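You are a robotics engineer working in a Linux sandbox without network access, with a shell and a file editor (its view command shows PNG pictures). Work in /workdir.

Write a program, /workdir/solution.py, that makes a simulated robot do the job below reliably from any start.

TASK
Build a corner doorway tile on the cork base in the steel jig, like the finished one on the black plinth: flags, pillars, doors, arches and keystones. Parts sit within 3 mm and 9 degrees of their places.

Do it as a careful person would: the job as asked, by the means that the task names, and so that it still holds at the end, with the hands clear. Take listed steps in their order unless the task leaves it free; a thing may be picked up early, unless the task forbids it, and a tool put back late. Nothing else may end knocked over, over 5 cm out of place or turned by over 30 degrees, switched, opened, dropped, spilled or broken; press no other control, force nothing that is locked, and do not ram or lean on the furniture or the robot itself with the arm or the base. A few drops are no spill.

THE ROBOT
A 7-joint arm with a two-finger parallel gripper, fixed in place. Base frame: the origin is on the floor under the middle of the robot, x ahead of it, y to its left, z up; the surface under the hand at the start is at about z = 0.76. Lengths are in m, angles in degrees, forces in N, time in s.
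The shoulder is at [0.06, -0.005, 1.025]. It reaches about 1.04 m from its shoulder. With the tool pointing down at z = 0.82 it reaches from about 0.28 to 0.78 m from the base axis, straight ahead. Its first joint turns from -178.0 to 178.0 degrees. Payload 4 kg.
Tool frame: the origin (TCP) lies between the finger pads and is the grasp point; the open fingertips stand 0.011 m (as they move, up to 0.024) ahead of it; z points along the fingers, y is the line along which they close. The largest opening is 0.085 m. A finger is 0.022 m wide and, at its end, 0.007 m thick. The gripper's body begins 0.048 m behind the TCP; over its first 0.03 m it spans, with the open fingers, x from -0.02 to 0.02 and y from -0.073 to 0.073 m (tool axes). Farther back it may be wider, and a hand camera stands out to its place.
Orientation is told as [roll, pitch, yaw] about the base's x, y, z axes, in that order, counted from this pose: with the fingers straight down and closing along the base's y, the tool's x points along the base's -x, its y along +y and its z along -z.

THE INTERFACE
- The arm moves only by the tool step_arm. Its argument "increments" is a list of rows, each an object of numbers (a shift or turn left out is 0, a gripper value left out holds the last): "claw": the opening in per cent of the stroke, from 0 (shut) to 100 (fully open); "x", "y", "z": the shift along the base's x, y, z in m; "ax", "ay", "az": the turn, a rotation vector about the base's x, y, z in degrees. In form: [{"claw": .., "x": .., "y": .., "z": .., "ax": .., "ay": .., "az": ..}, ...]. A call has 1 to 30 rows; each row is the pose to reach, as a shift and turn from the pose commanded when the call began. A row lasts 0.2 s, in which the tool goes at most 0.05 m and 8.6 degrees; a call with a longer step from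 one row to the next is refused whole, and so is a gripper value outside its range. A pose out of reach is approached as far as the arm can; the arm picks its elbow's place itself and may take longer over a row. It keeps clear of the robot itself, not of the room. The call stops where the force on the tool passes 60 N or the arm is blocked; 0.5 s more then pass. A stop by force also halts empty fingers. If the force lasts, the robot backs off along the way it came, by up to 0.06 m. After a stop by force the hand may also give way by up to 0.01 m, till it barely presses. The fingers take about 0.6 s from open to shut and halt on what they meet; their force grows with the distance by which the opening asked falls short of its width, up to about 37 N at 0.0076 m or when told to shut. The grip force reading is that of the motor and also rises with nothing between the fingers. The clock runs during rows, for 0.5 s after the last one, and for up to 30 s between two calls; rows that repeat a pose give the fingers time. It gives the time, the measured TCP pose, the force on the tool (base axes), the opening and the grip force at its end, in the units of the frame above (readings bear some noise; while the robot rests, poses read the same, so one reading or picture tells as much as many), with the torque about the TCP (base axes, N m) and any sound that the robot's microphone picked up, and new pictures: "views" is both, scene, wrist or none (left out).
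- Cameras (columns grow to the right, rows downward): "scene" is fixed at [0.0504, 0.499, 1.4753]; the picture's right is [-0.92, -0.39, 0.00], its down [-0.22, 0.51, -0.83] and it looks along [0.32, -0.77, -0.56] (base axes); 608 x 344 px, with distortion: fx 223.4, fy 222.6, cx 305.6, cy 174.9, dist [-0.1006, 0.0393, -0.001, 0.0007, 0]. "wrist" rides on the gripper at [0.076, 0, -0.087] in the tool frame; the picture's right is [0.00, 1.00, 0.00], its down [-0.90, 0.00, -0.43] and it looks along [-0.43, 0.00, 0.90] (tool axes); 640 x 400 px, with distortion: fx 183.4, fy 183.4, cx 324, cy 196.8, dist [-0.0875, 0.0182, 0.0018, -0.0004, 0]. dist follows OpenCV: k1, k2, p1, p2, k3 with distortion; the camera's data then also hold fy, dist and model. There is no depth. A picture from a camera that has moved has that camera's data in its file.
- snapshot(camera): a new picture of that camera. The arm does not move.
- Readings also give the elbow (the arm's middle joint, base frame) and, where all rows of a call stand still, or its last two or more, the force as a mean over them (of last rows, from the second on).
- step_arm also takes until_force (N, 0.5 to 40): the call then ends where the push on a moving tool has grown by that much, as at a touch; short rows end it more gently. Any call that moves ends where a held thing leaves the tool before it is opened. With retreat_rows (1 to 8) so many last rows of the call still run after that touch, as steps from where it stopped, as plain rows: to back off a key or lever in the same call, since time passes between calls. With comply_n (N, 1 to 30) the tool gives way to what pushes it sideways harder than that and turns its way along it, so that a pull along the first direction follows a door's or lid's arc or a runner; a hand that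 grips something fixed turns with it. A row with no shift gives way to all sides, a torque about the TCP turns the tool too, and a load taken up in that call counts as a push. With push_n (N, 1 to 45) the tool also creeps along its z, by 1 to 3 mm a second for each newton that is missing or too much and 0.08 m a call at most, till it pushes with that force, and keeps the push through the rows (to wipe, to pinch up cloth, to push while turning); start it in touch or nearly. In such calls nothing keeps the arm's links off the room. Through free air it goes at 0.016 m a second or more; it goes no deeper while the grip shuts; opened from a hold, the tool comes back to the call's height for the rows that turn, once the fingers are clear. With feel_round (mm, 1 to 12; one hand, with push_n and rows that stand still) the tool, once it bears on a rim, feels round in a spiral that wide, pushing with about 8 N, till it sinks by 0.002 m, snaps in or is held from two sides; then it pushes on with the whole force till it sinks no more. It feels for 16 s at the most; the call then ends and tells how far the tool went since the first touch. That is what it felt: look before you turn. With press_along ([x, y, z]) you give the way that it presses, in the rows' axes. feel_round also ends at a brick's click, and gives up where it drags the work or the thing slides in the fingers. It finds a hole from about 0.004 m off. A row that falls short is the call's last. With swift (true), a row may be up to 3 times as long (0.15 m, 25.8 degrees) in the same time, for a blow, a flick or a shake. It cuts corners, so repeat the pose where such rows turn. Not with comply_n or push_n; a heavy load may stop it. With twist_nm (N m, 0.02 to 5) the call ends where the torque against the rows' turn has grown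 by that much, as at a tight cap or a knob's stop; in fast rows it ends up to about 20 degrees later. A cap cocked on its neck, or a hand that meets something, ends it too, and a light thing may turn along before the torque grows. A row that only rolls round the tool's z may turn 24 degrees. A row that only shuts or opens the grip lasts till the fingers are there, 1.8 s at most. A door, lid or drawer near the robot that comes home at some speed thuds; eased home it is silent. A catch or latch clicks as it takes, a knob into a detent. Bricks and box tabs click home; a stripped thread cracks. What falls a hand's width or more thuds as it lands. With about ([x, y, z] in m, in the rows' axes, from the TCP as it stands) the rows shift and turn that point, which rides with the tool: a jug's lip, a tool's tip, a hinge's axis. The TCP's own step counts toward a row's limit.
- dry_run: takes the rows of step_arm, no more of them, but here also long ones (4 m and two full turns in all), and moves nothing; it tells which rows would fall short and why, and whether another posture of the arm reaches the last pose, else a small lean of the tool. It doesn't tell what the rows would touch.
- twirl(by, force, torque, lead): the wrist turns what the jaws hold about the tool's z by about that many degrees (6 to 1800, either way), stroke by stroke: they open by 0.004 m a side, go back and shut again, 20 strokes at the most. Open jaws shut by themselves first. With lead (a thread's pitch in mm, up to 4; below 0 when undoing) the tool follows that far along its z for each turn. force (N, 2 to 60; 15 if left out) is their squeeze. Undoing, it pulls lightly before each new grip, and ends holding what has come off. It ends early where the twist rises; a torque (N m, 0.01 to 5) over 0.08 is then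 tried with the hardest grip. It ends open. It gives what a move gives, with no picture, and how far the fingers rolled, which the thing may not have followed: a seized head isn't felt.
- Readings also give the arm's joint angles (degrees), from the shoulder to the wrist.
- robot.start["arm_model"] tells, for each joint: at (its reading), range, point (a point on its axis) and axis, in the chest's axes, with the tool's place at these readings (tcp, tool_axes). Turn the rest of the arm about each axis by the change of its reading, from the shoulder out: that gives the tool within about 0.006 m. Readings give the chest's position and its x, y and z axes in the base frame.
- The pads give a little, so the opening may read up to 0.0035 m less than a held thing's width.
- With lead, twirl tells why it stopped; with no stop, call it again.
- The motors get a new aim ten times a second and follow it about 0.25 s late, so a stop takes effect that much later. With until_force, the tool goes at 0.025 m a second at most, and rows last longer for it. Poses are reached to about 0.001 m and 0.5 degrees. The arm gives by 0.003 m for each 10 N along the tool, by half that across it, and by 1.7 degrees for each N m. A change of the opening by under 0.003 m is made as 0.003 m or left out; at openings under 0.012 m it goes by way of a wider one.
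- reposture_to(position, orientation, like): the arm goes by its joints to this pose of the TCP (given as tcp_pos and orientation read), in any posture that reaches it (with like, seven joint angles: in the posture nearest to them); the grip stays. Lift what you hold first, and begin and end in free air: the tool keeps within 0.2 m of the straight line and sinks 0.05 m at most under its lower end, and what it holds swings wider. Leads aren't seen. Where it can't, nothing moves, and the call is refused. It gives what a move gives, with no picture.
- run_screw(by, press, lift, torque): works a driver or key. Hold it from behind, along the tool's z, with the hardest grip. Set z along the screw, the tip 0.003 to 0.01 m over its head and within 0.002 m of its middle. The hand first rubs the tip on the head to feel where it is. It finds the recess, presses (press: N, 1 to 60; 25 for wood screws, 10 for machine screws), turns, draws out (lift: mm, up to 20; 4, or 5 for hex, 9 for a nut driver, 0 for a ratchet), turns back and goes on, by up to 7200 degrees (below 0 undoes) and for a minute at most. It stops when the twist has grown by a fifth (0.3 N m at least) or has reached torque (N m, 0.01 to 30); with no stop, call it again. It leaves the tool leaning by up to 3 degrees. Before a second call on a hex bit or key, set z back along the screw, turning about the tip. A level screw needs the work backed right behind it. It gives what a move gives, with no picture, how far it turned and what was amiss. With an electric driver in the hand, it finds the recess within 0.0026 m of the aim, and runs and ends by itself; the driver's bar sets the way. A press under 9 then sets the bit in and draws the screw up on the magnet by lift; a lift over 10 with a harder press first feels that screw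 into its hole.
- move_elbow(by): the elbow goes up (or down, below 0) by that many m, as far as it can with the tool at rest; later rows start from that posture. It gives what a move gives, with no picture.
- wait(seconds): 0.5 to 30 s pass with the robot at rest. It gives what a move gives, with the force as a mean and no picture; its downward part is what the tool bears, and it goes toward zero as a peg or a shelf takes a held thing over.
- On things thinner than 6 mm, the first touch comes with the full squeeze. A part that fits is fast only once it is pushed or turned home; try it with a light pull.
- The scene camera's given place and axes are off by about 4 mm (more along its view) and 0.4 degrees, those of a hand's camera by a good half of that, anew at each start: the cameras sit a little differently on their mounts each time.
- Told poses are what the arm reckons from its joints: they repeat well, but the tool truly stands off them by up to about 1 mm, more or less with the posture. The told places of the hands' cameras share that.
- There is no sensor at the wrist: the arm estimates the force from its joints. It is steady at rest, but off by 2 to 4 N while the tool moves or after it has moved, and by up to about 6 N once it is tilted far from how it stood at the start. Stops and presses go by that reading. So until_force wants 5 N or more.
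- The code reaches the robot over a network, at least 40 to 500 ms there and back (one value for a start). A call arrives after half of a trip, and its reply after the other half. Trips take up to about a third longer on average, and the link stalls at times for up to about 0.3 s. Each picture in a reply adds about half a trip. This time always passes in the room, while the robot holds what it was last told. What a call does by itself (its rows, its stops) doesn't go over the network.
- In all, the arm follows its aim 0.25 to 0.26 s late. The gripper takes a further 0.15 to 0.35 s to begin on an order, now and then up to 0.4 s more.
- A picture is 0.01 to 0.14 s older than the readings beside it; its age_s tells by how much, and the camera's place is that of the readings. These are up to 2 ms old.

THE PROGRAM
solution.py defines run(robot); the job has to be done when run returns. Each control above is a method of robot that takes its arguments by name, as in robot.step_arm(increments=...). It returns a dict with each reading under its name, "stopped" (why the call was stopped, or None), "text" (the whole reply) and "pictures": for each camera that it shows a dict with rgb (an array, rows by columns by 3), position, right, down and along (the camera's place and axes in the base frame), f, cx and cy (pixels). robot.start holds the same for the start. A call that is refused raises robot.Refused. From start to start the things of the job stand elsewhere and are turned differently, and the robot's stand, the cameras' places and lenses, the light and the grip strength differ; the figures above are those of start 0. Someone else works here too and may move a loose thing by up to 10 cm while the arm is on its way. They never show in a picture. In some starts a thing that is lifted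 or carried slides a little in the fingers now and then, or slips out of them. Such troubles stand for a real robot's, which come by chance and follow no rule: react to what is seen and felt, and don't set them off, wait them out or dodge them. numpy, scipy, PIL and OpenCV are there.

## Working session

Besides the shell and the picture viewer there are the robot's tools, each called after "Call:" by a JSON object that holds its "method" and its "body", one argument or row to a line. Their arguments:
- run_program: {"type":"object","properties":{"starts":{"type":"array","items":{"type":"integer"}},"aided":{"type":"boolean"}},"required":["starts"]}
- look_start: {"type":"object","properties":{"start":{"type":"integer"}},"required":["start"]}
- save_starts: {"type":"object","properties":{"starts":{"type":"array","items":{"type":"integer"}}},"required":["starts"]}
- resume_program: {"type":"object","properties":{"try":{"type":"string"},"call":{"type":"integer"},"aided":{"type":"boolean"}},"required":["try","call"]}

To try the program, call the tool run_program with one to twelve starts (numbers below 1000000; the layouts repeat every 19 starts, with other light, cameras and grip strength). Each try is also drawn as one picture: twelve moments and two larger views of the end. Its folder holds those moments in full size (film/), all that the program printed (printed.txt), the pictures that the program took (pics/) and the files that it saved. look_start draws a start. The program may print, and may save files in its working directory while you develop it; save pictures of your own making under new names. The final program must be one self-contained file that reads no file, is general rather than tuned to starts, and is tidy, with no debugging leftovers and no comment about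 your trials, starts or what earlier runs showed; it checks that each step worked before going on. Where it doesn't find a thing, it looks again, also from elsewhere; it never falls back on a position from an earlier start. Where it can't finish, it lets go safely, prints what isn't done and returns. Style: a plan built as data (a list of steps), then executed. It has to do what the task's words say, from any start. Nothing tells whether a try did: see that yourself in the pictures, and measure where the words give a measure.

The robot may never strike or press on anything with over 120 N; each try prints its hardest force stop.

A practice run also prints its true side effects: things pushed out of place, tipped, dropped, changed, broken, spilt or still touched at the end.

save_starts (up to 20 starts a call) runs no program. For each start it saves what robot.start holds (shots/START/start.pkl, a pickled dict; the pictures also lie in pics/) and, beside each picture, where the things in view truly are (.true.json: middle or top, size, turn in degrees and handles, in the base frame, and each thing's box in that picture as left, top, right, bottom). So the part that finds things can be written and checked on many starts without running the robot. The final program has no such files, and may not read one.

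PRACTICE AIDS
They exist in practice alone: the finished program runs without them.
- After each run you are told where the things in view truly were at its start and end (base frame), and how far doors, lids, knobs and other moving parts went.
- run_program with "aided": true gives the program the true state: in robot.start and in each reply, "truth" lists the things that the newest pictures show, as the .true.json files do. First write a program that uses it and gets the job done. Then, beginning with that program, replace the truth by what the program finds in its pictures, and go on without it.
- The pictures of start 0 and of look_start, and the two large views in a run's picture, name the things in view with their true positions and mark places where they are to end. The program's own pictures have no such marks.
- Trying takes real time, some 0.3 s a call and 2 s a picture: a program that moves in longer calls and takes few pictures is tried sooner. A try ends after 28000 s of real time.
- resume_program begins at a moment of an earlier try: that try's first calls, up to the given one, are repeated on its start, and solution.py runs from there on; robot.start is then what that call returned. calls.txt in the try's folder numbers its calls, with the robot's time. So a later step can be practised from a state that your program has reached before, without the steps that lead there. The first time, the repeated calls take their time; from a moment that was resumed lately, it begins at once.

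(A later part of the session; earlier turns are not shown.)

```bash
cd /workdir && cat src/e_arm.py src/f_grasps.py
```

```text
# ---------------------------------------------------------------- the arm

DOWN = np.diag([-1.0, 1.0, -1.0])
UPPER_ARM, FOREARM, WRIST = 420.8, 314.3, 309.5


class Surprise(Exception):
    """Things are not as they were believed to be."""


class Stuck(Exception):
    """There is no way to go on."""


def facing(yaw):
    """Fingers down, the camera's side towards a heading."""
    return rz(yaw + 180) @ DOWN


def posture(pose):
    """The joint angles for a tool pose with the elbow straight up."""
    w = pose.p - WRIST * pose.R[:, 2] - SHOULDER
    q4 = math.acos(np.clip((w @ w - UPPER_ARM ** 2 - FOREARM ** 2) / (2 * UPPER_ARM * FOREARM), -1, 1))
    q2 = math.atan2(math.hypot(w[0], w[1]), w[2]) - math.atan2(FOREARM * math.sin(q4), UPPER_ARM + FOREARM * math.cos(q4))
    q1, q2, q4 = heading(w), math.degrees(q2), math.degrees(q4)
    m = ry(-q2 - q4) @ rz(-q1) @ pose.R @ rz(180)
    return np.array([q1, q2, 0, q4, -heading(m[:, 2]), math.degrees(math.acos(np.clip(m[2, 2], -1, 1))), -heading([-m[2, 0], m[2, 1]])])


def blend(start, goal, share, place):
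    """A pose at a place, turned part of the way from start to goal without passing the last joint's stop."""
    lean = turn_between(np.eye(3), aligning(start.R[:, 2], goal.R[:, 2]))
    pose = Pose(place, turn(share * lean) @ start.R)
    roll = (1 - share) * posture(start)[6] + share * posture(goal)[6]
    return Pose(place, pose.R @ rz(posture(pose)[6] - roll))


def strain(*poses):
    """How awkward poses are for the arm; infinite if one is out of reach."""
    total = 0.0
    for q in map(posture, poses):
        if not (14 < q[3] < 138 and abs(q[4]) < 95 and 22 < q[5] < 112 and abs(q[6]) < 166):
            return math.inf
        total += (max(0, 45 - q[3]) / 30) ** 2 + (max(0, 45 - q[5]) / 20) ** 2 + (q[4] / 100) ** 4 + (q[6] / 160) ** 4
    return total / len(poses)


def within_reach(pose):
    """The pose, brought nearer or farther if it has to be."""
    outward = unit((pose.p - SHOULDER) * FLAT)
    nearby = (pose.shifted(shift * outward) for shift in sorted(range(-400, 300, 10), key=abs))
    return next((other for other in nearby if strain(other) < math.inf), pose)


def between(start, goal, pace):
    """Poses along the straight line to goal."""
    for count in itertools.count(max(1, math.ceil(length(goal.p - start.p) / pace))):
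        poses = [blend(start, goal, s, start.p + (goal.p - start.p) * s) for s in np.linspace(0, 1, count + 1)]
        if all(length(turn_between(a.R, b.R)) <= 8 for a, b in zip(poses, poses[1:])) or count > 80:
            return poses[1:]


class Arm:
    def __init__(self, robot):
        self.robot, self.camera = robot, Camera()
        told = told_pose(robot.start['pictures']['wrist']) @ Camera.mount.inverse()
        self.reading_offset = told.p - 1000 * np.array(robot.start['tcp_pos'])
        self.note(robot.start)

    def note(self, reply):
        R = Rotation.from_euler('xyz', reply['orientation'], degrees=True).as_matrix() @ DOWN
        self.pose = Pose(1000 * np.array(reply['tcp_pos']) + self.reading_offset, R)
        self.opening, self.joints, self.force = 1000 * reply['grip_width'], reply['joint angles'], reply['ft_force']
        return reply['stopped']

    def move(self, *stops, pace=40, opening=None, guard=None):
        """Go through poses. With a guard, stop where the push has grown by that force, and tell if it did."""
        way = [self.pose]
        for stop in stops:
            way += between(way[-1], stop, pace)
        for first in range(1, len(way), 30):
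            leg = way[first:first + 30]
            changes = [np.r_[(pose.p - self.pose.p) / 1000, turn_between(self.pose.R, pose.R)] for pose in leg]
            rows = [dict(zip(('x', 'y', 'z', 'ax', 'ay', 'az'), change.tolist())) for change in changes]
            if opening is not None:
                rows[0]['claw'] = min(100.0, opening / 0.85)
            stopped = self.note(self.robot.step_arm(increments=rows, **({'until_force': guard} if guard else {})))
            if stopped and guard and 'force' in stopped:
                return True
            if stopped or length(leg[-1].p - self.pose.p) > 15 or length(turn_between(self.pose.R, leg[-1].R)) > 6:
                raise Surprise(stopped or 'the arm fell short')
        return False

    def settle(self, pose):
        """Go gently to a pose, and correct what the arm falls short by."""
        for _ in range(4):
            if self.move(pose, pace=5, guard=9):
                raise Surprise('the hand met something')
            if length((pose.p - self.pose.p)[:2]) < 0.4:
                break

    def rise(self, by):
        self.move(self.pose.shifted(by * UP), pace=20)

    def feel_in(self, width):
        self.note(self.robot.step_arm(increments=[{}, {}], push_n=8, feel_round=width, press_along=[0, 0, -1]))
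        self.rise(2)

    def grip(self, opening):
        self.note(self.robot.step_arm(increments=[{'claw': min(100.0, opening / 0.85)}]))

    def reposture(self, pose):
        angles = Rotation.from_matrix(pose.R @ DOWN).as_euler('xyz', degrees=True)
        self.note(self.robot.reposture_to(position=(pose.p / 1000).tolist(), orientation=angles.tolist(), like=posture(pose).tolist()))

    def look(self):
        picture = Picture(self.robot.snapshot(camera='wrist')['pictures']['wrist'], self.camera, self.opening)
        self.pose = picture.tool
        return picture

    def over(self, point, yaw, height):
        """The pose that holds the camera over a point with the TCP at a height."""
        return within_reach(Pose(at_height(point - facing(yaw) @ self.camera.mount.p, height), facing(yaw)))


# ---------------------------------------------------------------- grasps and ways

class Grasp(namedtuple('Grasp', 'tool width slack')):
    """The tool's pose in a part's frame, the part's width there, and the room left beside each pad."""

    @property
    def opening(self):
        return min(84.0, self.width + 2 * self.slack)


@functools.lru_cache(maxsize=None)
def hand_points(opening):
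    return np.vstack([box_points(spans, 3 if spans[2][1] > -15 else 8) for spans in hand_boxes(opening)])


def way_in(tool):
    """The steepest way down on which the open jaws pass either side of a part."""
    return unit(tool.R[2, 1] * tool.R[:, 1] - UP)


class Terrain:
    """The heights that the hand has to stay above."""

    def __init__(self, chart, bodies, margin, leeway=0):
        self.chart = chart
        self.heights = ndimage.maximum_filter(chart.heights(bodies, leeway), 1 + 2 * round(margin / chart.CELL))

    def gap(self, points):
        return (points[:, 2] - self.heights[self.chart.cells(points)]).min()

    def admits(self, tool, grasp):
        points = np.vstack([tool.apply(hand_points(round(opening))) for opening in (grasp.width, grasp.opening)])
        return all(self.gap(points - back * way_in(tool)) > 0.5 for back in (0, 10, 20, 35))

    def route(self, start, goal, radius):
        """A track that keeps over bare table and away from its edge."""
        chart, every = self.chart, 4
        heights = self.heights - TABLE
        lift = np.maximum(*(ndimage.maximum_filter(heights, round(2 * reach / chart.CELL))[::every, ::every] - free
                            for reach, free in ((radius, 0), (60, 50))))
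        places = chart.places(*np.indices(heights.shape)[:, ::every, ::every])
        edge = chart.CELL * ndimage.distance_transform_edt(chart.table)[::every, ::every]
        out = np.linalg.norm((places - SHOULDER)[..., :2], axis=-1)
        toll = 1 + 3 * (lift > 0) + lift / 8 + np.maximum(0, 90 - edge) / 10 + np.maximum(0, np.abs(out - 500) - 160) / 8
        here, there = (tuple(index // every for index in chart.cells(point)) for point in (start, goal))
        steps = list(itertools.product((-1, 0, 1), repeat=2))
        cost = np.full(toll.shape, np.inf)
        cost[there] = 0
        for _ in range(2 * len(toll)):
            padded = np.pad(cost, 1, constant_values=np.inf)
            options = [np.roll(padded, (-a, -b), (0, 1))[1:-1, 1:-1] + toll * math.hypot(a, b) for a, b in steps]
            cost = np.min(options, axis=0)
        track = [start]
        while here != there:
            a, b = min((step for step in steps if any(step)), key=lambda step: options[steps.index(step)][here])
            here = (here[0] + a, here[1] + b)
            track.append(places[here])
        track = ndimage.gaussian_filter1d(np.array(track), 1.5, axis=0, mode='nearest')
        return np.vstack([start, track[2:-2], goal])

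    def passage(self, start, goal, track, points, margin):
        """Poses 5 mm apart along a track, each high enough for the points that ride with the tool."""
        run = np.r_[0, np.cumsum(np.linalg.norm(np.diff(track[:, :2], axis=0), axis=1) + 1e-6)]
        swing = max(abs(posture(start)[6] - posture(goal)[6]), length(turn_between(start.R, goal.R)))
        shares = np.linspace(0, 1, 2 + int(max(run[-1] / 5, swing / 2.2)))
        xs, ys = (np.interp(shares * run[-1], run, track[:, k]) for k in (0, 1))
        zs = start.p[2] + (goal.p[2] - start.p[2]) * shares
        poses = [blend(start, goal, share, place) for share, place in zip(shares, np.c_[xs, ys, zs])]
        needed = zs + [margin - self.gap(pose.apply(points)) for pose in poses]
        apart = np.abs(np.subtract.outer(*[np.arange(len(poses))] * 2))
        lifts = np.maximum((needed - 6 * np.maximum(apart - 3, 0)).max(1) - zs, 0)
        return [pose.shifted(lift * UP) for pose, lift in zip(poses, lifts)]


def width_along(shape, axis):
    return float(np.ptp(shape.corners @ axis))


def alike(part):
    """The part, and the part turned about if it is then the same."""
    return [part, part.at(part.pose @ Pose(np.zeros(3), rz(180)))][:2 if part.kind in ('door', 'keystone') else 1]


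def tool_for(tips, R, opening):
    """The tool's pose with the fingertips at a point; where it leans, the lower corner of the pads stays about as high."""
    return Pose(tips + max(0, 11 * abs(R[2, 0]) - 1) * UP + 7 * R[:, 2] * FLAT - tip_ahead(opening) * R[:, 2], R)


def seating_grasps(step, seat, middle, terrain):
    """The ways to hold a part over its seat, with their costs: fingers down, or leant where the seat is far off."""
    lift, options = UP * (18 - terrain.gap(seat.corners)), []

    def stretch(lean):
        elbow = posture((seat.pose @ tools[lean]).shifted(lift))[3]
        return max(0, 27 - elbow) / 10 + 9 * (elbow < 16) + abs(lean) / (4 if step.kind in FLAGS else 30)

    for yaw, half_turn in itertools.product(step.hand_yaws, (0, 180)):
        width = width_along(seat.shape, rz(yaw) @ Y)
        tools = {lean: tool_for(np.array(step.fingertips), facing(yaw + half_turn) @ ry(lean), width) for lean in range(-30, 31, 5)}
        lean = min(tools, key=stretch)
        grasp = Grasp(tools[lean], width, 7)
        put = seat.pose @ grasp.tool
        cost = strain(put, put.shifted(lift)) + abs(lean) / 20 - put.R[:, 0] @ (middle - put.p) / 100
        if cost < math.inf:
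            options.append((cost + 5 * (not terrain.admits(put.shifted(30 * UP), grasp)), grasp, posture(put)[6]))
    return options


def straight_to_seat(part, seating, terrain, slack, failed):
    """The best of the seating grasps that the arm can make where an upright part stands."""
    options = []
    for body, (cost, grasp, wrist) in itertools.product(alike(part), seating):
        grasp, take = grasp._replace(slack=slack), body.pose @ grasp.tool
        cost += strain(take, take.shifted(50 * UP)) + abs(posture(take)[6] - wrist) / 600
        if cost < math.inf and is_new(take, failed) and terrain.admits(take, grasp):
            options.append((cost, body, grasp))
    return min(options, key=lambda option: option[0])[1:] if options else None


def is_new(tool, failed):
    return all(length(tool.p - other.p) > 5 or length(turn_between(tool.R, other.R)) > 15 for other in failed)


@functools.lru_cache(maxsize=None)
def grip_patch(kind, index):
    """Points midway between the jaws, one for each square millimetre on which both bear."""
    shape, axis = SHAPES[kind], np.eye(3)[index]
    along = shape.skin @ axis
    near, far = (shape.skin[side] * (1 - axis) for side in (along < along.min() + 0.6, along > along.max() - 0.6))
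    return near[cKDTree(far).query(near)[0] < 0.8] + axis * shape.centre


@functools.lru_cache(maxsize=32)
def turning_grasps(kind, top, slack):
    """Ways to take a part that lies with a direction on top: like grasps with a side to come up, cheapest first."""
    shape, below, options = SHAPES[kind], -np.array(top), []
    for index, closing in enumerate(np.eye(3)):
        if abs(below @ closing) > 0.7:
            continue
        width, patch = width_along(shape, closing), grip_patch(kind, index)
        down = unit(below - closing * (below @ closing))
        across = np.cross(closing, down)
        for lean, sign in itertools.product(np.radians(range(-60, 61, 10)), (1, -1)):
            z = down * math.cos(lean) + across * math.sin(lean)
            R = np.column_stack([np.cross(sign * closing, z), sign * closing, z])
            floor = ((shape.corners - shape.centre) @ down).max() - 11 * abs(math.sin(lean))
            tips = np.array([shape.centre + aside * across + (floor - above) * down
                             for aside in range(-36, 37, 3) for above in (1.2, 2.5, 4, 6, 8, 11, 15, 20, 26, 33, 41, 50)])
            x, depth = (np.subtract.outer(tips @ axis, patch @ axis) for axis in (R[:, 0], z))
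            bears = (np.abs(x) < 11) & (depth > 0.5) & (depth < 30)
            area = bears.sum(1) + 1e-3
            lever = np.linalg.norm(bears @ patch / area[:, None] - shape.balance, axis=1)
            fine = (area > 8) & (tips @ z - (shape.corners @ z).min() < 48)
            places = tips - tip_ahead(width) * z
            for up in shape.rests:
                slants = np.array([angle_between(z, below), angle_between(z, -up)])
                room = places @ up + (hand_points(round(width)) @ (R.T @ up)).min() - (shape.corners @ up).min()
                cost = 5 * quarters(up) + 6 / np.sqrt(area) + lever / 40 + ((slants / 75) ** 2).sum() + 0.3 / np.maximum(room, 0.1)
                usable = [k for k in np.argsort(cost) if fine[k] and room[k] > 1]
                if usable and slants.max() < 73:
                    options.append((cost[usable[0]], [Grasp(Pose(places[k], R), width, slack) for k in usable[:40]], up))
    return [option[1:] for option in sorted(options, key=lambda option: option[0])]


def quarters(up):
    """How many quarter turns a part with this side up is from upright."""
    return round(angle_between(up, UP) / 90)


def ways_to_take(part, terrain, slack, failed, most_strain=2):
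    """The turning grasps that the arm can make where a part lies, each with its side to come up."""
    for grasps, up in turning_grasps(part.kind, tuple(part.pose.R[2].round(4)), slack):
        tools = [part.pose @ grasp.tool for grasp in grasps]
        if strain(tools[0], tools[0].shifted(60 * UP)) < most_strain:
            fitting = (grasp for grasp, tool in zip(grasps, tools) if is_new(tool, failed) and terrain.admits(tool, grasp))
            yield from ((grasp, up) for grasp in itertools.islice(fitting, 1))


def leads_on(part, seating, terrain):
    """Whether a part that lay so could go to its seat, or be turned a quarter nearer to upright."""
    if part.tilt < 0.1:
        return bool(straight_to_seat(part, seating, terrain, 7, []))
    nearer = itertools.takewhile(lambda way: quarters(way[1]) < quarters(part.pose.R[2]), ways_to_take(part, terrain, 7, []))
    return any(angle_between(grasp.tool.R[:, 2], -up) < 63 for grasp, up in nearer)


def way_to_drag(part, terrain, reach=40):
    """Where to set the shut fingertips on a part, and which way to draw it so that it comes out into the open."""
    hand, (foot, top) = hand_points(0), np.sort(part.corners[:, 2])[[0, -1]]
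    core = part.centre + (part.corners - part.centre) * [0.6, 0.6, 1]
    room = terrain.chart.CELL * ndimage.distance_transform_edt((terrain.heights < foot + 12) & terrain.chart.table)
    options = []
    for bearing, lean, roll, ahead in itertools.product(range(0, 360, 15), (0, 15, 30, 45), range(0, 360, 30), (0, 5)):
        way = rz(bearing) @ X
        R = turn(lean * np.cross(UP, way)) @ facing(bearing + roll)
        points, pull = hand @ R.T, reach * way
        tips = points[hand[:, 2] > hand[:, 2].max() - 0.1]
        tool = Pose(at_height(part.centre + ahead * way, top) - tips[tips[:, 2] < tips[:, 2].min() + 0.5].mean(0), R)
        if all(terrain.gap(tool.p + points + share * pull) > 3 and terrain.gap(core + share * pull) > -2 for share in (0, 0.3, 0.6, 1)):
            openness = min(room[terrain.chart.cells(part.centre + pull)], 60)
            options.append((strain(tool, tool.shifted(pull + 80 * UP)) + lean / 15 + ahead / 5 - openness / 10, tool, pull))
    cost, tool, pull = min(options, key=lambda option: option[0], default=(math.inf, None, None))
    if cost == math.inf:
        raise Stuck(f'the {part.kind} lies where the fingers cannot get at it')
    return tool, pull
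```

```bash
cd /workdir && cat src/g_bench.py
```

```text
# ---------------------------------------------------------------- the plan, and what is known of the bench

# place and yaw: the seat, in the jig's frame. hand_yaws and fingertips: the grasp, in the part's frame.
# drop: how far above its seat the part may be let go (the last flag's neighbours stop the fingers).
Step = namedtuple('Step', 'name kind place yaw hand_yaws fingertips drop')
PLAN = [
    Step('inner flag', 'plain flag', (19, -19, 12), 0, (0, 90), (0, 0, 1.8), 1.8),
    Step('first jamb flag', 'holed flag', (19, 19, 12), -90, (0,), (-8, 0, 1.8), 1.8),
    Step('second jamb flag', 'holed flag', (-19, -19, 12), 90, (90,), (0, 8, 1.8), 1.8),
    Step('corner flag', 'holed flag', (-19, 19, 12), 0, (0,), (-8, 0, 4), 6.5),
    Step('corner pillar', 'pillar', (-28.5, 28.5, 21), 0, (0, 90), (0, 0, 45), 1.8),
    Step('first jamb', 'jamb', (28.5, 28.5, 21), 0, (0,), (0, 0, 22), 1.8),
    Step('second jamb', 'jamb', (-28.5, -28.5, 21), -90, (0,), (0, 0, 22), 1.8),
    Step('first door', 'door', (0, 28.5, 21), 0, (0,), (0, 0, 36), 1.8),
    Step('second door', 'door', (-28.5, 0, 21), -90, (0,), (0, 0, 36), 1.8),
    Step('first arch', 'arch', (8, 28.5, 69), 0, (0,), (8, 0, 8), 1.8),
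    Step('second arch', 'arch', (-28.5, -8, 69), -90, (0,), (8, 0, 8), 1.8),
    Step('first keystone', 'keystone', (0, 28.5, 85), 0, (0,), (0, 0, 4), 1.8),
    Step('second keystone', 'keystone', (-28.5, 0, 85), -90, (0,), (0, 0, 4), 1.8),
]
# where to press a part that has a peg off its middle, and how far to open the fingers round that peg
PRESSES = {'holed flag': (-9.5, 9.5, 11), 'arch': (17, 0, 0)}


def is_sure(found, discount=0.0):
    usual = {'door': 0.4, 'keystone': 0.66}.get(found.body.kind, 0.6 if found.body.tilt < 5 else 0.5)
    return found.quality > usual - discount


def is_steady(body):
    return any(angle_between(body.pose.R[2], up) < 0.1 for up in body.shape.rests)


def find_jig(picture):
    """The jig, up to quarter turns, anywhere in a picture from above."""
    guesses = [lying('jig', rz(yaw), picture.pose.p) for yaw in range(0, 90, 10)]
    guess, _ = match(guesses, shifts_within(480, 4), [picture], [], 4.0)[0]
    return refine(guess, [picture], [], ON_TABLE, (6, 5, 4, 3, 2, 2, 1), 2.0)


class Bench:
    def __init__(self, jig):
        self.jig, self.loose, self.built, self.chart = jig, [], [], None

    def seat(self, step):
        return Body(step.kind, self.jig.pose @ level_pose(*step.place, step.yaw))

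    def assembly(self, but=None):
        return [self.jig] + [self.seat(step) for step in self.built if step != but]

    def bodies(self, but=None):
        return self.assembly(but) + [body for body in self.loose if body is not but]

    def replace(self, body, *by):
        self.loose = [other for other in self.loose if other is not body] + list(by)

    def wanted(self):
        return Counter(step.kind for step in PLAN if step not in self.built)

    def missing(self):
        lacking = list(self.wanted() - Counter(body.kind for body in self.loose))
        return lacking + ['holder'] * ('door' in lacking and not self.holders())

    def holders(self):
        return [body for body in self.loose if body.kind == 'holder']

    def refit_jig(self, views, held=(), freedom=LEVEL):
        crops = [Crop(view, self.jig.centre + 20 * UP, 100, 0.8, self.loose + list(held)) for view in views]
        found = fit(self.assembly(), crops, freedom, (2, 1, 0.5, 0, 0))
        if found.quality < 0.45:
            raise Surprise('the jig is not where it was')
        self.jig = found.body

    def misplacement(self, step, views):
        """The part as it is seen at a seat, and how far it is off in mm and in degrees; only a clear departure counts."""
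        seat = self.seat(step)
        crops = [Crop(view, seat.centre, seat.shape.radius + 12, 0.8, self.bodies(but=step)) for view in views]
        still, moved = (fit([seat], crops, ANY_WAY, softnesses) for softnesses in ((), (1.5, 1, 1, 0.5, 0, 0)))
        found = moved if moved.quality > still.quality + 0.04 else still
        return found, length(found.body.centre - seat.centre), length(turn_between(seat.pose.R, found.body.pose.R))

    def reconsider(self, body, views):
        """Fit a loose body anew, against those poses and parts that look most like it, and as if propped on something."""
        others = self.bodies(but=body)
        found = refine(body, views, others, ON_TABLE if is_steady(body) else ANY_WAY)
        if views and is_steady(body) and body.kind in FLAGS + ('pillar', 'jamb') and found.quality > 0:
            R, kinds = found.body.pose.R, [kind for kind in FLAGS if kind == body.kind or kind in self.wanted()] if body.kind in FLAGS else [body.kind]
            turns = [rz(yaw) @ flip for yaw in (0, 90, 180, 270) for flip in (np.eye(3), ry(180))]
            rivals = [lying(kind, R @ change, found.body.centre) for kind in kinds for change in turns]
            rivals = [rival for rival in rivals if is_steady(rival)]
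            found = max(found, identify(rivals, shifts_within(1, 1), views, others, ON_TABLE, 3), key=merit)
        propped = refine(found.body, views, others, ANY_WAY, (2, 1.5, 1, 1, 0.5, 0.5, 0, 0))
        return propped if propped.quality > max(0, found.quality) + 0.04 and (propped.body.centre - found.body.centre)[2] > 2 else found

    def is_seen(self, body, picture):
        """False if the picture is clearly better explained without the body."""
        if picture.shows(body.corners) < 0.9:
            return True
        others = [other for other in self.bodies() if length(other.centre - body.centre) > 0.01]
        without, within = Crop(picture, body.centre, body.shape.radius + 8, 1.2, others).costs([body])
        return within < 1.1 * without + 20

    def review(self, pictures):
        """Keep only the loose things that new pictures bear out."""
        for body in list(self.loose):
            found = self.reconsider(body, nearest_views(pictures, body.centre))
            self.replace(body, *([found.body] if is_sure(found, 0.1) else []))

    def review_seats(self, views):
        """Strike off parts that have left their seats, and count those that have come to sit in theirs."""
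        for step in PLAN:
            if step not in self.built and any(other.kind != step.kind and other not in self.built for other in PLAN[:PLAN.index(step)]):
                continue
            found, off, askew = self.misplacement(step, views)
            if step in self.built and (found.quality < 0 or (found.quality > 0.5 and (off > 4 or askew > 12))):
                self.built.remove(step)
            elif step not in self.built and step.kind in self.missing() and is_sure(found, 0.15) and off < 2.2 and askew < 6:
                self.built.append(step)
        surplus = Counter(body.kind for body in self.loose) - self.wanted() - Counter(['holder'])
        self.loose = [body for body in self.loose if body.kind not in surplus]

    def admit(self, finds):
        """Take the finds that are sure and still wanted, the best first."""
        for found in sorted(finds, key=lambda found: -found.quality):
            if is_sure(found) and found.body.kind in self.missing() and self.is_free(found.body.centre):
                self.loose.append(found.body)

    def is_free(self, place):
        return all(length((body.centre - place)[:2]) > 14 for body in self.loose)

    def upright_at(self, place, reach, fits, pictures):
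        """The best fit of a missing thing that stands about a place, of those whose size fits."""
        guesses = [guess for kind in self.missing() if kind != 'door' and fits(plan_size(kind)) for guess in resting(kind, place, [UP])]
        return self.best_of(guesses, shifts_within(reach, 2), pictures)

    def best_of(self, guesses, shifts, pictures, freedom=ON_TABLE):
        views = nearest_views(pictures, guesses[0].centre) if guesses else []
        return [identify(guesses, shifts, views, self.bodies(), freedom)] if views else []

    def find_doors(self, pictures):
        for holder, side in itertools.product(self.holders(), (-21, 21)):
            door = Body('door', holder.pose @ level_pose(0, side, 5, 0))
            if 'door' in self.missing() and self.is_free(door.centre):
                found = refine(door, nearest_views(pictures, door.centre), self.bodies(), ON_TABLE, (3, 2, 1, 1, 0.5, 0, 0))
                if is_sure(found, 0.15):
                    self.loose.append(found.body)

    def take_stock(self, pictures):
        """Find the parts as they are laid out, first those that stand alone; give back the finds that are in doubt."""
        self.chart.carve(pictures, self.bodies())
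        finds = [found for blob in self.chart.blobs() if length(blob.centre - self.jig.centre) < 520
                 for found in self.upright_at(blob.centre, 14, lambda size: np.all(np.abs(blob.size - size - 10) < 20), pictures)]
        self.admit(finds)
        self.find_doors(pictures)
        self.chart.carve(pictures, self.bodies())
        for blob in self.chart.blobs():
            for place in tiles(blob.places, 32):
                if blob.size[1] < 170 and length(place - self.jig.centre) < 450:
                    finds += self.upright_at(place, 22, lambda size: np.all(size < blob.size + 10), pictures)
        self.admit(finds)
        self.find_doors(pictures)
        return [found.body for found in sorted(finds, key=lambda found: -found.quality) if is_sure(found, 0.25)]

    def lying_at(self, place, pictures):
        """The best fit of a missing thing that rests on the table about a place, whichever side is up."""
        guesses = [guess for kind in self.missing() for guess in resting(kind, place, SHAPES[kind].rests)]
        return self.best_of(guesses, shifts_within(24, 2), pictures)

    def tumbled_at(self, place, pictures):
        """The best fits of missing parts that lie on or against something about a place."""
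        shifts = shifts_within(21, 3, range(-15, 16, 3))
        return [found for kind in self.missing() if kind != 'holder' for found in self.best_of(tumbled(kind, place), shifts, pictures, ANY_WAY)]
```

```bash
cd /workdir && cat src/h_job.py
```

```text
# ---------------------------------------------------------------- doing the job

# (turn of the hand, TCP offset along and across, TCP height above the table) for the views of the jig
CALIBRATION_VIEWS = [(45, -10, 0, 140), (135, -10, 0, 140), (90, -76, 60, 190), (-90, -76, 60, 190),
                     (-135, -10, 0, 140), (-45, -10, 0, 140), (0, -76, 0, 140)]
# (camera's place in the jig's frame, TCP height above the table) for the views of the bench
SURVEY_VIEWS = ([(x, -100, 165) for x in range(-270, 381, 130)] + [(x, 90, 165) for x in range(380, -271, -130)]
                + [(-190, 0, 260), (60, 0, 260), (310, 0, 260)])
# (straight to the seat?, room beside each pad, room round the hand, leeway on the height of unknown things), best first
WAYS_TO_CHOOSE = [(True, 7, 4, 12), (True, 4, 2, 24), (False, 7, 4, 12), (False, 4, 2, 24), (True, 2.5, 0, 36), (False, 2.5, 0, 36)]


class Job:
    def __init__(self, robot):
        self.arm, self.bench, self.frame = Arm(robot), None, None
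        self.held = self.grasp = None
        self.failed = []

    # ---- looking

    def locate_jig(self):
        arm, first = self.arm, heading(self.arm.pose.p - SHOULDER)
        for swing in (0, -40, 40, -80, 80):
            bearing = np.clip(first + swing, -160, 160)
            arm.reposture(Pose(at_height(SHOULDER + rz(bearing) @ X * 450, TABLE + 290), facing(bearing)))
            found = find_jig(arm.look())
            if found.quality > 0.3:
                arm.move(arm.over(found.body.centre, heading(found.body.centre - SHOULDER), TABLE + 220))
                picture = arm.look()
                found = find_jig(picture)
                if found.quality > 0.5:
                    return found.body, picture
        raise Stuck('the jig is not in sight')

    def measure_jig(self):
        """Find the jig, calibrate the camera on it, and tell by the pegs which way it faces."""
        jig, picture = self.locate_jig()
        pictures, bearing = [picture], heading(jig.centre - SHOULDER)
        for roll, along, across, height in CALIBRATION_VIEWS:
            pose = Pose(at_height(jig.centre + rz(bearing + roll) @ [along, across, 0], TABLE + height), facing(bearing + roll))
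            self.arm.move(within_reach(pose))
            pictures.append(self.arm.look())
        jig = calibrate(self.arm.camera, jig, pictures)
        turned = [jig.at(jig.pose @ level_pose(0, 0, 0, yaw)) for yaw in (0, 90, 180, 270)]
        jig = max((refine(body, pictures, [], ON_TABLE, (), 1.0) for body in turned), key=merit).body
        return calibrate(self.arm.camera, jig, pictures), pictures

    def look_from(self, point, bearing, distance, height):
        eye, wrist = point + distance * rz(bearing) @ X, posture(self.arm.pose)[6]
        poses = [Pose(at_height(eye - facing(yaw) @ self.arm.camera.mount.p, height), facing(yaw)) for yaw in bearing + np.arange(-90, 91, 45)]
        self.glide(within_reach(min(poses, key=lambda pose: min(strain(pose), 5 + abs(posture(pose)[6]) / 50) + abs(posture(pose)[6] - wrist) / 200)), 85)
        return self.arm.look()

    def look_round(self, point):
        outward = heading(point - SHOULDER)
        return [self.look_from(point, outward + bearing, 65, point[2] + 80) for bearing in (-135, -45, 45, 135)]

    def rise_to_overview(self):
        pose = self.arm.over(self.frame.p, heading(self.frame.R[:, 1]), TABLE + 220)
        self.glide(pose, 85)
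        if abs(self.arm.joints[2]) > 20:
            self.arm.reposture(self.arm.pose)

    def sweep(self):
        self.rise_to_overview()
        pictures = []
        for x, y, height in SURVEY_VIEWS:
            self.arm.move(self.arm.over(self.frame.apply(np.array([x, y, 0])), heading(self.frame.R[:, 1]), TABLE + height))
            pictures.append(self.arm.look())
        return pictures

    def survey(self):
        """Look the whole bench over, and find every part that is not yet in its place."""
        if self.bench is None or self.bench.chart is None:
            jig, pictures = self.measure_jig()
            self.bench, self.frame = Bench(jig), jig.pose
            bench, sweep = self.bench, self.sweep()
            pictures += sweep
            bench.chart = Chart(self.frame.p, pictures)
            self.find_stock(pictures)
            bench.chart.first_views, bench.chart.first_known = sweep, bench.bodies()
        else:
            bench, pictures = self.bench, self.sweep()
            self.relocate_jig(pictures)
            bench.review(pictures)
            self.review_tile()
            self.find_strays(pictures)
            if bench.missing():
                self.find_stock(pictures)
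        bench.chart.carve(pictures, bench.bodies())

    def review_tile(self):
        views = self.look_round(self.bench.jig.centre + 50 * UP)
        self.bench.refit_jig(views)
        self.bench.review_seats(views)

    def find_stock(self, pictures):
        bench = self.bench
        for body in bench.take_stock(pictures)[:20]:
            if body.kind in bench.missing() and bench.is_free(body.centre):
                close = self.look_round(body.centre)
                bench.admit(bench.upright_at(body.centre, 16, lambda size: True, close))
                bench.find_doors(close)

    def find_strays(self, pictures):
        """Look for missing parts wherever something new shows, on the table first and then on the jig."""
        bench = self.bench
        bench.find_doors(pictures)
        if not bench.missing():
            return
        places = bench.chart.suspects(pictures, bench.bodies())
        bench.chart.carve(pictures, bench.bodies())
        for place in places + [bench.jig.centre + 10 * UP]:
            if bench.missing() and bench.is_free(place):
                finds = [found for found in bench.lying_at(place, pictures) if is_sure(found, -0.1)]
                if not finds:
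                    close = self.look_round(place)
                    finds = bench.lying_at(place, close) + bench.tumbled_at(place, close)
                bench.admit(found for found in finds if not bench.chart.is_old(found))
                bench.find_doors(pictures)

    def relocate_jig(self, pictures):
        bench = self.bench
        bench.jig = lying('jig', bench.jig.pose.R, bench.jig.centre)
        try:
            bench.refit_jig(nearest_views(pictures, bench.jig.centre), freedom=ON_TABLE)
        except Surprise:
            guesses = [lying('jig', rz(yaw) @ bench.jig.pose.R, bench.jig.centre) for yaw in range(-40, 41, 8)]
            guess, _ = match(guesses, shifts_within(120, 4), nearest_views(pictures, bench.jig.centre), [], 4.0)[0]
            bench.jig = refine(guess, nearest_views(pictures, guess.centre), [], ON_TABLE, (5, 4, 3, 2), 2.0).body
            bench.refit_jig(nearest_views(pictures, guess.centre), freedom=ON_TABLE)

    # ---- moving

    def glide(self, goal, opening):
        """Take the empty hand to a pose, or as low over it as is safe."""
        start = self.arm.pose
        if self.bench.chart is None:
            return self.arm.move(goal, opening=opening)
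        terrain = Terrain(self.bench.chart, self.bench.bodies(), 6)
        points = np.vstack([hand_points(round(width)) for width in (opening, self.arm.opening)])
        way = terrain.passage(start, goal, np.array([start.p, goal.p]), points, 12)
        way = [within_reach(pose) for pose in way]
        if length(way[0].p - start.p) > 1:
            self.arm.move(way[0], pace=20)
        self.arm.move(*way[3:-1:3], way[-1], opening=opening)

    def carry(self, goal, margin=12):
        """Bring what is held over a pose of the tool, low over the table and round what stands on it."""
        start, terrain = self.arm.pose, Terrain(self.bench.chart, self.bench.bodies(), 4)
        points = np.vstack([hand_points(round(self.grasp.width)), self.held.pose.apply(self.held.shape.skin[::5])])
        radius = max(np.linalg.norm((self.held.corners @ pose.R.T)[:, :2], axis=1).max() for pose in (start, goal)) + 8
        level = Pose(at_height(goal.p, min(goal.p[2], start.p[2])), goal.R)
        for track in (terrain.route(start.p, goal.p, radius), np.array([start.p, goal.p])):
            way = terrain.passage(Pose(at_height(start.p, level.p[2]), start.R), level, track, points, margin)
            if strain(*way) < math.inf:
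                break
        self.arm.move(*way[:-1:3], way[-1], pace=20)
        self.check_grip()

    # ---- handling parts

    def check_grip(self):
        if abs(self.arm.opening - self.grasp.width) > 3.2:
            raise Surprise(f'the {self.held.kind} is not in the fingers as it should be')

    def take(self, part, grasp):
        arm, bench = self.arm, self.bench
        tool = part.pose @ grasp.tool
        inward = way_in(tool)
        above = part.corners[:, 2].max() + 12 - tool.apply(hand_points(round(grasp.opening)))[:, 2].min()
        ready = tool.shifted(above / inward[2] * inward)
        plumb = aligning(tool.R[:, 2], -UP) @ tool.R
        overhead = Pose(at_height(part.centre - plumb @ Camera.mount.p, part.corners[:, 2].max() + 45), plumb)
        aside = 60 * plumb[:, 1]
        pictures = []
        self.failed.append(tool)
        for pose in map(within_reach, (overhead.shifted(aside), overhead.shifted(-aside), ready)):
            if strain(pose) < math.inf:
                self.glide(pose, grasp.opening)
                pictures.append(arm.look())
        found = bench.reconsider(part, nearest_views(pictures, part.centre))
        if not is_sure(found, 0.15):
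            raise Surprise(f'the {part.kind} is not where it was')
        bench.replace(part, found.body)
        if found.body.kind != part.kind or length(found.body.centre - part.centre) > 4 or length(turn_between(part.pose.R, found.body.pose.R)) > 8:
            self.failed.pop()
            return False
        part, tool = found.body, found.body.pose @ grasp.tool
        arm.settle(tool.shifted((above - 6) / inward[2] * inward))
        if arm.move(tool, pace=5, guard=7):
            if length(arm.pose.p - tool.p) > 2.5:
                raise Surprise(f'the fingers met something at the {part.kind}')
            arm.rise(0.7)
        arm.grip(0)
        hold = arm.pose.inverse() @ part.pose
        R = aligning(hold.R @ grasp.tool.R[:, 1], Y) @ hold.R
        self.grasp, self.held = grasp, part.at(Pose(hold.apply(part.shape.centre) * [1, 0, 1] - R @ part.shape.centre, R))
        try:
            self.check_grip()
        except Surprise:
            self.release()
            raise
        self.failed.pop()
        bench.replace(part)
        return True

    def in_hand(self):
        return self.held.at(self.arm.pose @ self.held.pose)

    def measure_hold(self, picture):
        self.check_grip()
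        tool = self.arm.pose
        pivot = tool.apply(UP * (tip_ahead(self.grasp.width) - (3 if self.held.kind in FLAGS else 10)))
        part = as_held(self.in_hand(), pivot, way_in(tool), picture, self.bench.bodies())
        self.held = part.at(tool.inverse() @ part.pose)

    def release(self):
        arm, part = self.arm, self.in_hand()
        arm.grip(min(self.grasp.opening, max(self.grasp.width, arm.opening) + 8))
        self.held = None
        depth = part.corners[:, 2].max() - arm.pose.apply(hand_points(round(arm.opening)))[:, 2].min()
        arm.move(arm.pose.shifted(-way_in(arm.pose) * (max(depth, 0) + 12)), pace=10)

    def insert(self, step):
        """Lower the held part onto its seat, feeling it in where it catches; False if it has to be taken anew.

        A part that is wedged on its peg drags at the hand; it is let go and pressed home, lest the jig come up with it.
        """
        arm, bench = self.arm, self.bench
        for spiral in (1.5, 2.0, 2.5):
            self.carry(bench.seat(step).pose @ self.held.pose.inverse(), 12 if step.kind in FLAGS else 18)
            picture = arm.look()
            bench.refit_jig([picture], [self.in_hand()])
            self.measure_hold(picture)
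            seat = bench.seat(step)
            goal = seat.pose @ self.held.pose.inverse()
            if angle_between(goal.R[:, 2], seat.pose.R @ self.grasp.tool.R[:, 2]) > 9 or strain(goal) == math.inf:
                return False
            arm.settle(goal.shifted((self.in_hand().centre - seat.centre)[2] * UP))
            unloaded = arm.force[2]
            arm.move(arm.pose.shifted((goal.p[2] - 2.5 - arm.pose.p[2]) * UP), pace=5, guard=6)
            self.check_grip()
            if arm.pose.p[2] - goal.p[2] > step.drop:
                arm.feel_in(spiral)
                self.check_grip()
            off, lowest = arm.pose.p - goal.p, arm.pose
            home = off[2] < max(step.drop + 0.7, 3.5) and length(off[:2]) < 3.5
            if not home:
                arm.rise(10)
                if arm.force[2] > unloaded - 3.5:
                    continue
                arm.move(lowest, pace=5)
            bench.built.append(step)
            self.release()
            if not home:
                self.press(step)
            return True
        return False

    def free_spot(self, part, start, grasp, up, terrain, seating):
        """Where to put a part down with a side up, from the tool's pose that holds it, so that it can be taken again."""
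        chart, bench, hold = self.bench.chart, self.bench, part.pose.inverse() @ start
        room, edge = (chart.CELL * ndimage.distance_transform_edt(mask)[::15, ::15] for mask in (terrain.heights <= TABLE, chart.table))
        places = chart.places(*np.indices(chart.table.shape)[:, ::15, ::15])
        out, way = (np.linalg.norm((places - point)[..., :2], axis=-1) for point in (SHOULDER, part.centre))
        way = way + np.linalg.norm((places - bench.jig.centre)[..., :2], axis=-1)
        among_tools = self.frame.inverse().apply(places)[..., 1] - 20
        cost = way / 10 + np.maximum(0, [75 - room, 100 - edge, np.abs(out - 520) - 90, among_tools]).sum(0)
        cost[(room < part.shape.radius + 8) | (edge < 50)] = np.inf
        for index in np.argsort(cost, axis=None)[:min(60, np.isfinite(cost).sum())]:
            targets = resting(part.kind, places.reshape(-1, 3)[index], [up], 20)
            tools = [target.pose @ hold for target in targets]
            costs = [strain(tool, tool.shifted(60 * UP)) + abs(posture(tool)[6] - posture(start)[6]) / 400 for tool in tools]
            for k in np.argsort(costs)[:np.isfinite(costs).sum()]:
                lift = max(2, TABLE + 1 - tools[k].apply(hand_points(round(grasp.opening)))[:, 2].min())
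                if lift < 8 and terrain.admits(tools[k].shifted(lift * UP), grasp) and (not seating or (
                        strain(*between(start.shifted(30 * UP), tools[k].shifted(30 * UP), 40)) < math.inf
                        and leads_on(targets[k], seating, terrain))):
                    return targets[k]
        return None

    def set_down(self, target, blind=False):
        arm = self.arm
        self.carry(target.pose @ self.held.pose.inverse(), 40 if blind else 14)
        if not blind:
            self.measure_hold(arm.look())
        goal = target.pose @ self.held.pose.inverse()
        arm.move(Pose(at_height(goal.p, max(arm.pose.p[2], goal.p[2] + 8)), goal.R), pace=20)
        arm.move(goal.shifted(-(15 if blind else 6) * UP), pace=5, guard=5)
        self.check_grip()
        self.release()
        self.bench.loose.append(target)

    def put_aside(self, seating=()):
        """Put the held part down on a clear spot, as nearly as can be the way up that it is."""
        part, terrain = self.in_hand(), Terrain(self.bench.chart, self.bench.bodies(), 4)
        ups = [up for up in part.shape.rests if angle_between(part.pose.R @ up, UP) < 60]
        for up, then in itertools.product(sorted(ups, key=lambda up: -up @ part.pose.R[2]), (seating, ())):
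            target = self.free_spot(part, self.arm.pose, self.grasp, up, terrain, then)
            if target is not None:
                return self.set_down(target, blind=not seating)
        self.arm.move(self.arm.pose.shifted((TABLE - part.corners[:, 2].min()) * UP), pace=5, guard=5)
        self.release()

    def let_go(self):
        """Free the hand and raise it."""
        if self.held is not None and self.arm.opening > 2.5:
            self.grasp = self.grasp._replace(width=self.arm.opening)
            self.put_aside()
        self.held = None
        self.arm.rise(max(1, TABLE + 130 - self.arm.pose.p[2]))

    def drag_clear(self, part):
        """Draw a part that the jaws can't get round out into the open."""
        arm = self.arm
        tool, pull = way_to_drag(part, Terrain(self.bench.chart, self.bench.bodies(but=part), 0, 24))
        self.glide(tool.shifted(15 * UP), 0)
        arm.move(tool.shifted(-8 * UP), pace=5, guard=5)
        if arm.pose.p[2] - tool.p[2] < 4:
            pressed = arm.pose.shifted(-1.2 * UP)
            arm.move(pressed, pressed.shifted(pull), pace=4, guard=15)
        arm.rise(15)

    def choose(self, parts, seating):
        """One of some parts, its grasp, and where it has to be put down first if it can't go straight to its seat."""
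        bench = self.bench
        if length((parts[0].centre - bench.jig.centre)[:2]) < 70:
            parts = parts[:1]
        for (straight_in, slack, margin, leeway), part in itertools.product(WAYS_TO_CHOOSE, parts):
            terrain, ground = (Terrain(bench.chart, bench.bodies(but=part), *room) for room in ((margin, leeway), (4, 0)))
            if straight_in:
                direct = part.tilt < 0.1 and straight_to_seat(part, seating, terrain, slack, self.failed)
                if direct:
                    return part, *direct, None
                continue
            for grasp, up in ways_to_take(part, terrain, slack, self.failed, 14 / slack):
                target = self.free_spot(part, part.pose @ grasp.tool, grasp, up, ground, seating)
                if target is not None:
                    return part, part, grasp, target
        if not self.failed:
            return None
        self.failed.clear()
        return self.choose(parts, seating)

    def press(self, step):
        """Push a part that hangs above its seat home with the fingertips."""
        seat, (x, y, opening) = self.bench.seat(step), PRESSES.get(step.kind, (0, 0, 0))
        tool = seat.pose @ tool_for(np.array([x, y, seat.shape.high[2]]), self.grasp.tool.R, opening)
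        self.glide(tool.shifted(20 * UP), opening)
        self.arm.move(tool.shifted(-3 * UP), pace=5, guard=12)
        self.arm.rise(20)

    def confirm(self, step):
        """See that the part sits in its place, and that nothing else has moved."""
        bench, seat = self.bench, self.bench.seat(step)
        for presses_left in (2, 1, 0):
            views = [self.look_from(seat.centre, heading(bench.jig.pose.R[:, 0]) + bearing, 70, seat.centre[2] + 70) for bearing in (-90, 0)]
            bench.refit_jig(views)
            found, off, askew = bench.misplacement(step, views)
            rise = (found.body.centre - bench.seat(step).centre)[2]
            if not (presses_left and is_sure(found, 0.3) and off < 6 and rise > 1.3):
                break
            self.press(step)
        if not is_sure(found, 0.3) or off > 2.6 or askew > 8:
            bench.built.remove(step)
            raise Surprise(f'the {step.name} does not sit right')
        self.failed.clear()
        if not self.left_to_do():
            self.review_tile()
            if self.left_to_do():
                raise Surprise('a part has left its place')
        self.rise_to_overview()
        picture = self.arm.look()
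        if not all(bench.is_seen(body, picture) for body in bench.loose):
            raise Surprise('a loose part has moved')

    def attempt(self, step):
        bench = self.bench
        seating = seating_grasps(step, bench.seat(step), bench.jig.centre, Terrain(bench.chart, bench.bodies(), 4, 12))
        if not seating:
            raise Stuck(f'the seat of the {step.name} is out of reach')
        parts = sorted((body for body in bench.loose if body.kind == step.kind), key=lambda body: length(body.centre - bench.jig.centre))
        if not parts:
            raise Surprise(f'no {step.kind} is in sight')
        choice = self.choose(parts, seating)
        if choice is None:
            self.drag_clear(parts[0])
            raise Surprise(f'the {step.kind} lay where the jaws could not take it')
        known, part, grasp, target = choice
        bench.replace(known, part)
        if not self.take(part, grasp):
            return
        if target is not None:
            self.set_down(target)
        elif self.insert(step):
            self.confirm(step)
        else:
            self.put_aside(seating)

    def left_to_do(self):
        return [step for step in PLAN if self.bench is None or step not in self.bench.built]

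    def build(self):
        attempts, unsure = Counter(), True
        while self.left_to_do():
            step = self.left_to_do()[0]
            attempts[step] += 1
            if attempts[step] > 16:
                raise Stuck(f'the {step.name} failed again and again')
            try:
                if unsure:
                    self.let_go()
                    self.survey()
                    unsure = False
                else:
                    self.attempt(step)
            except (Surprise, self.arm.robot.Refused) as what:
                print(f'{step.name}: {what}')
                unsure = True


def run(robot):
    job = Job(robot)
    try:
        job.build()
    except Exception as why:
        print(f'Stopped: {why}.')
    for _ in range(3):
        try:
            job.let_go()
            break
        except (Surprise, robot.Refused) as what:
            print(f'Letting go: {what}')
    undone = [step.name for step in job.left_to_do()]
    print('Not done: ' + ', '.join(undone) if undone else 'The tile is built.')
```

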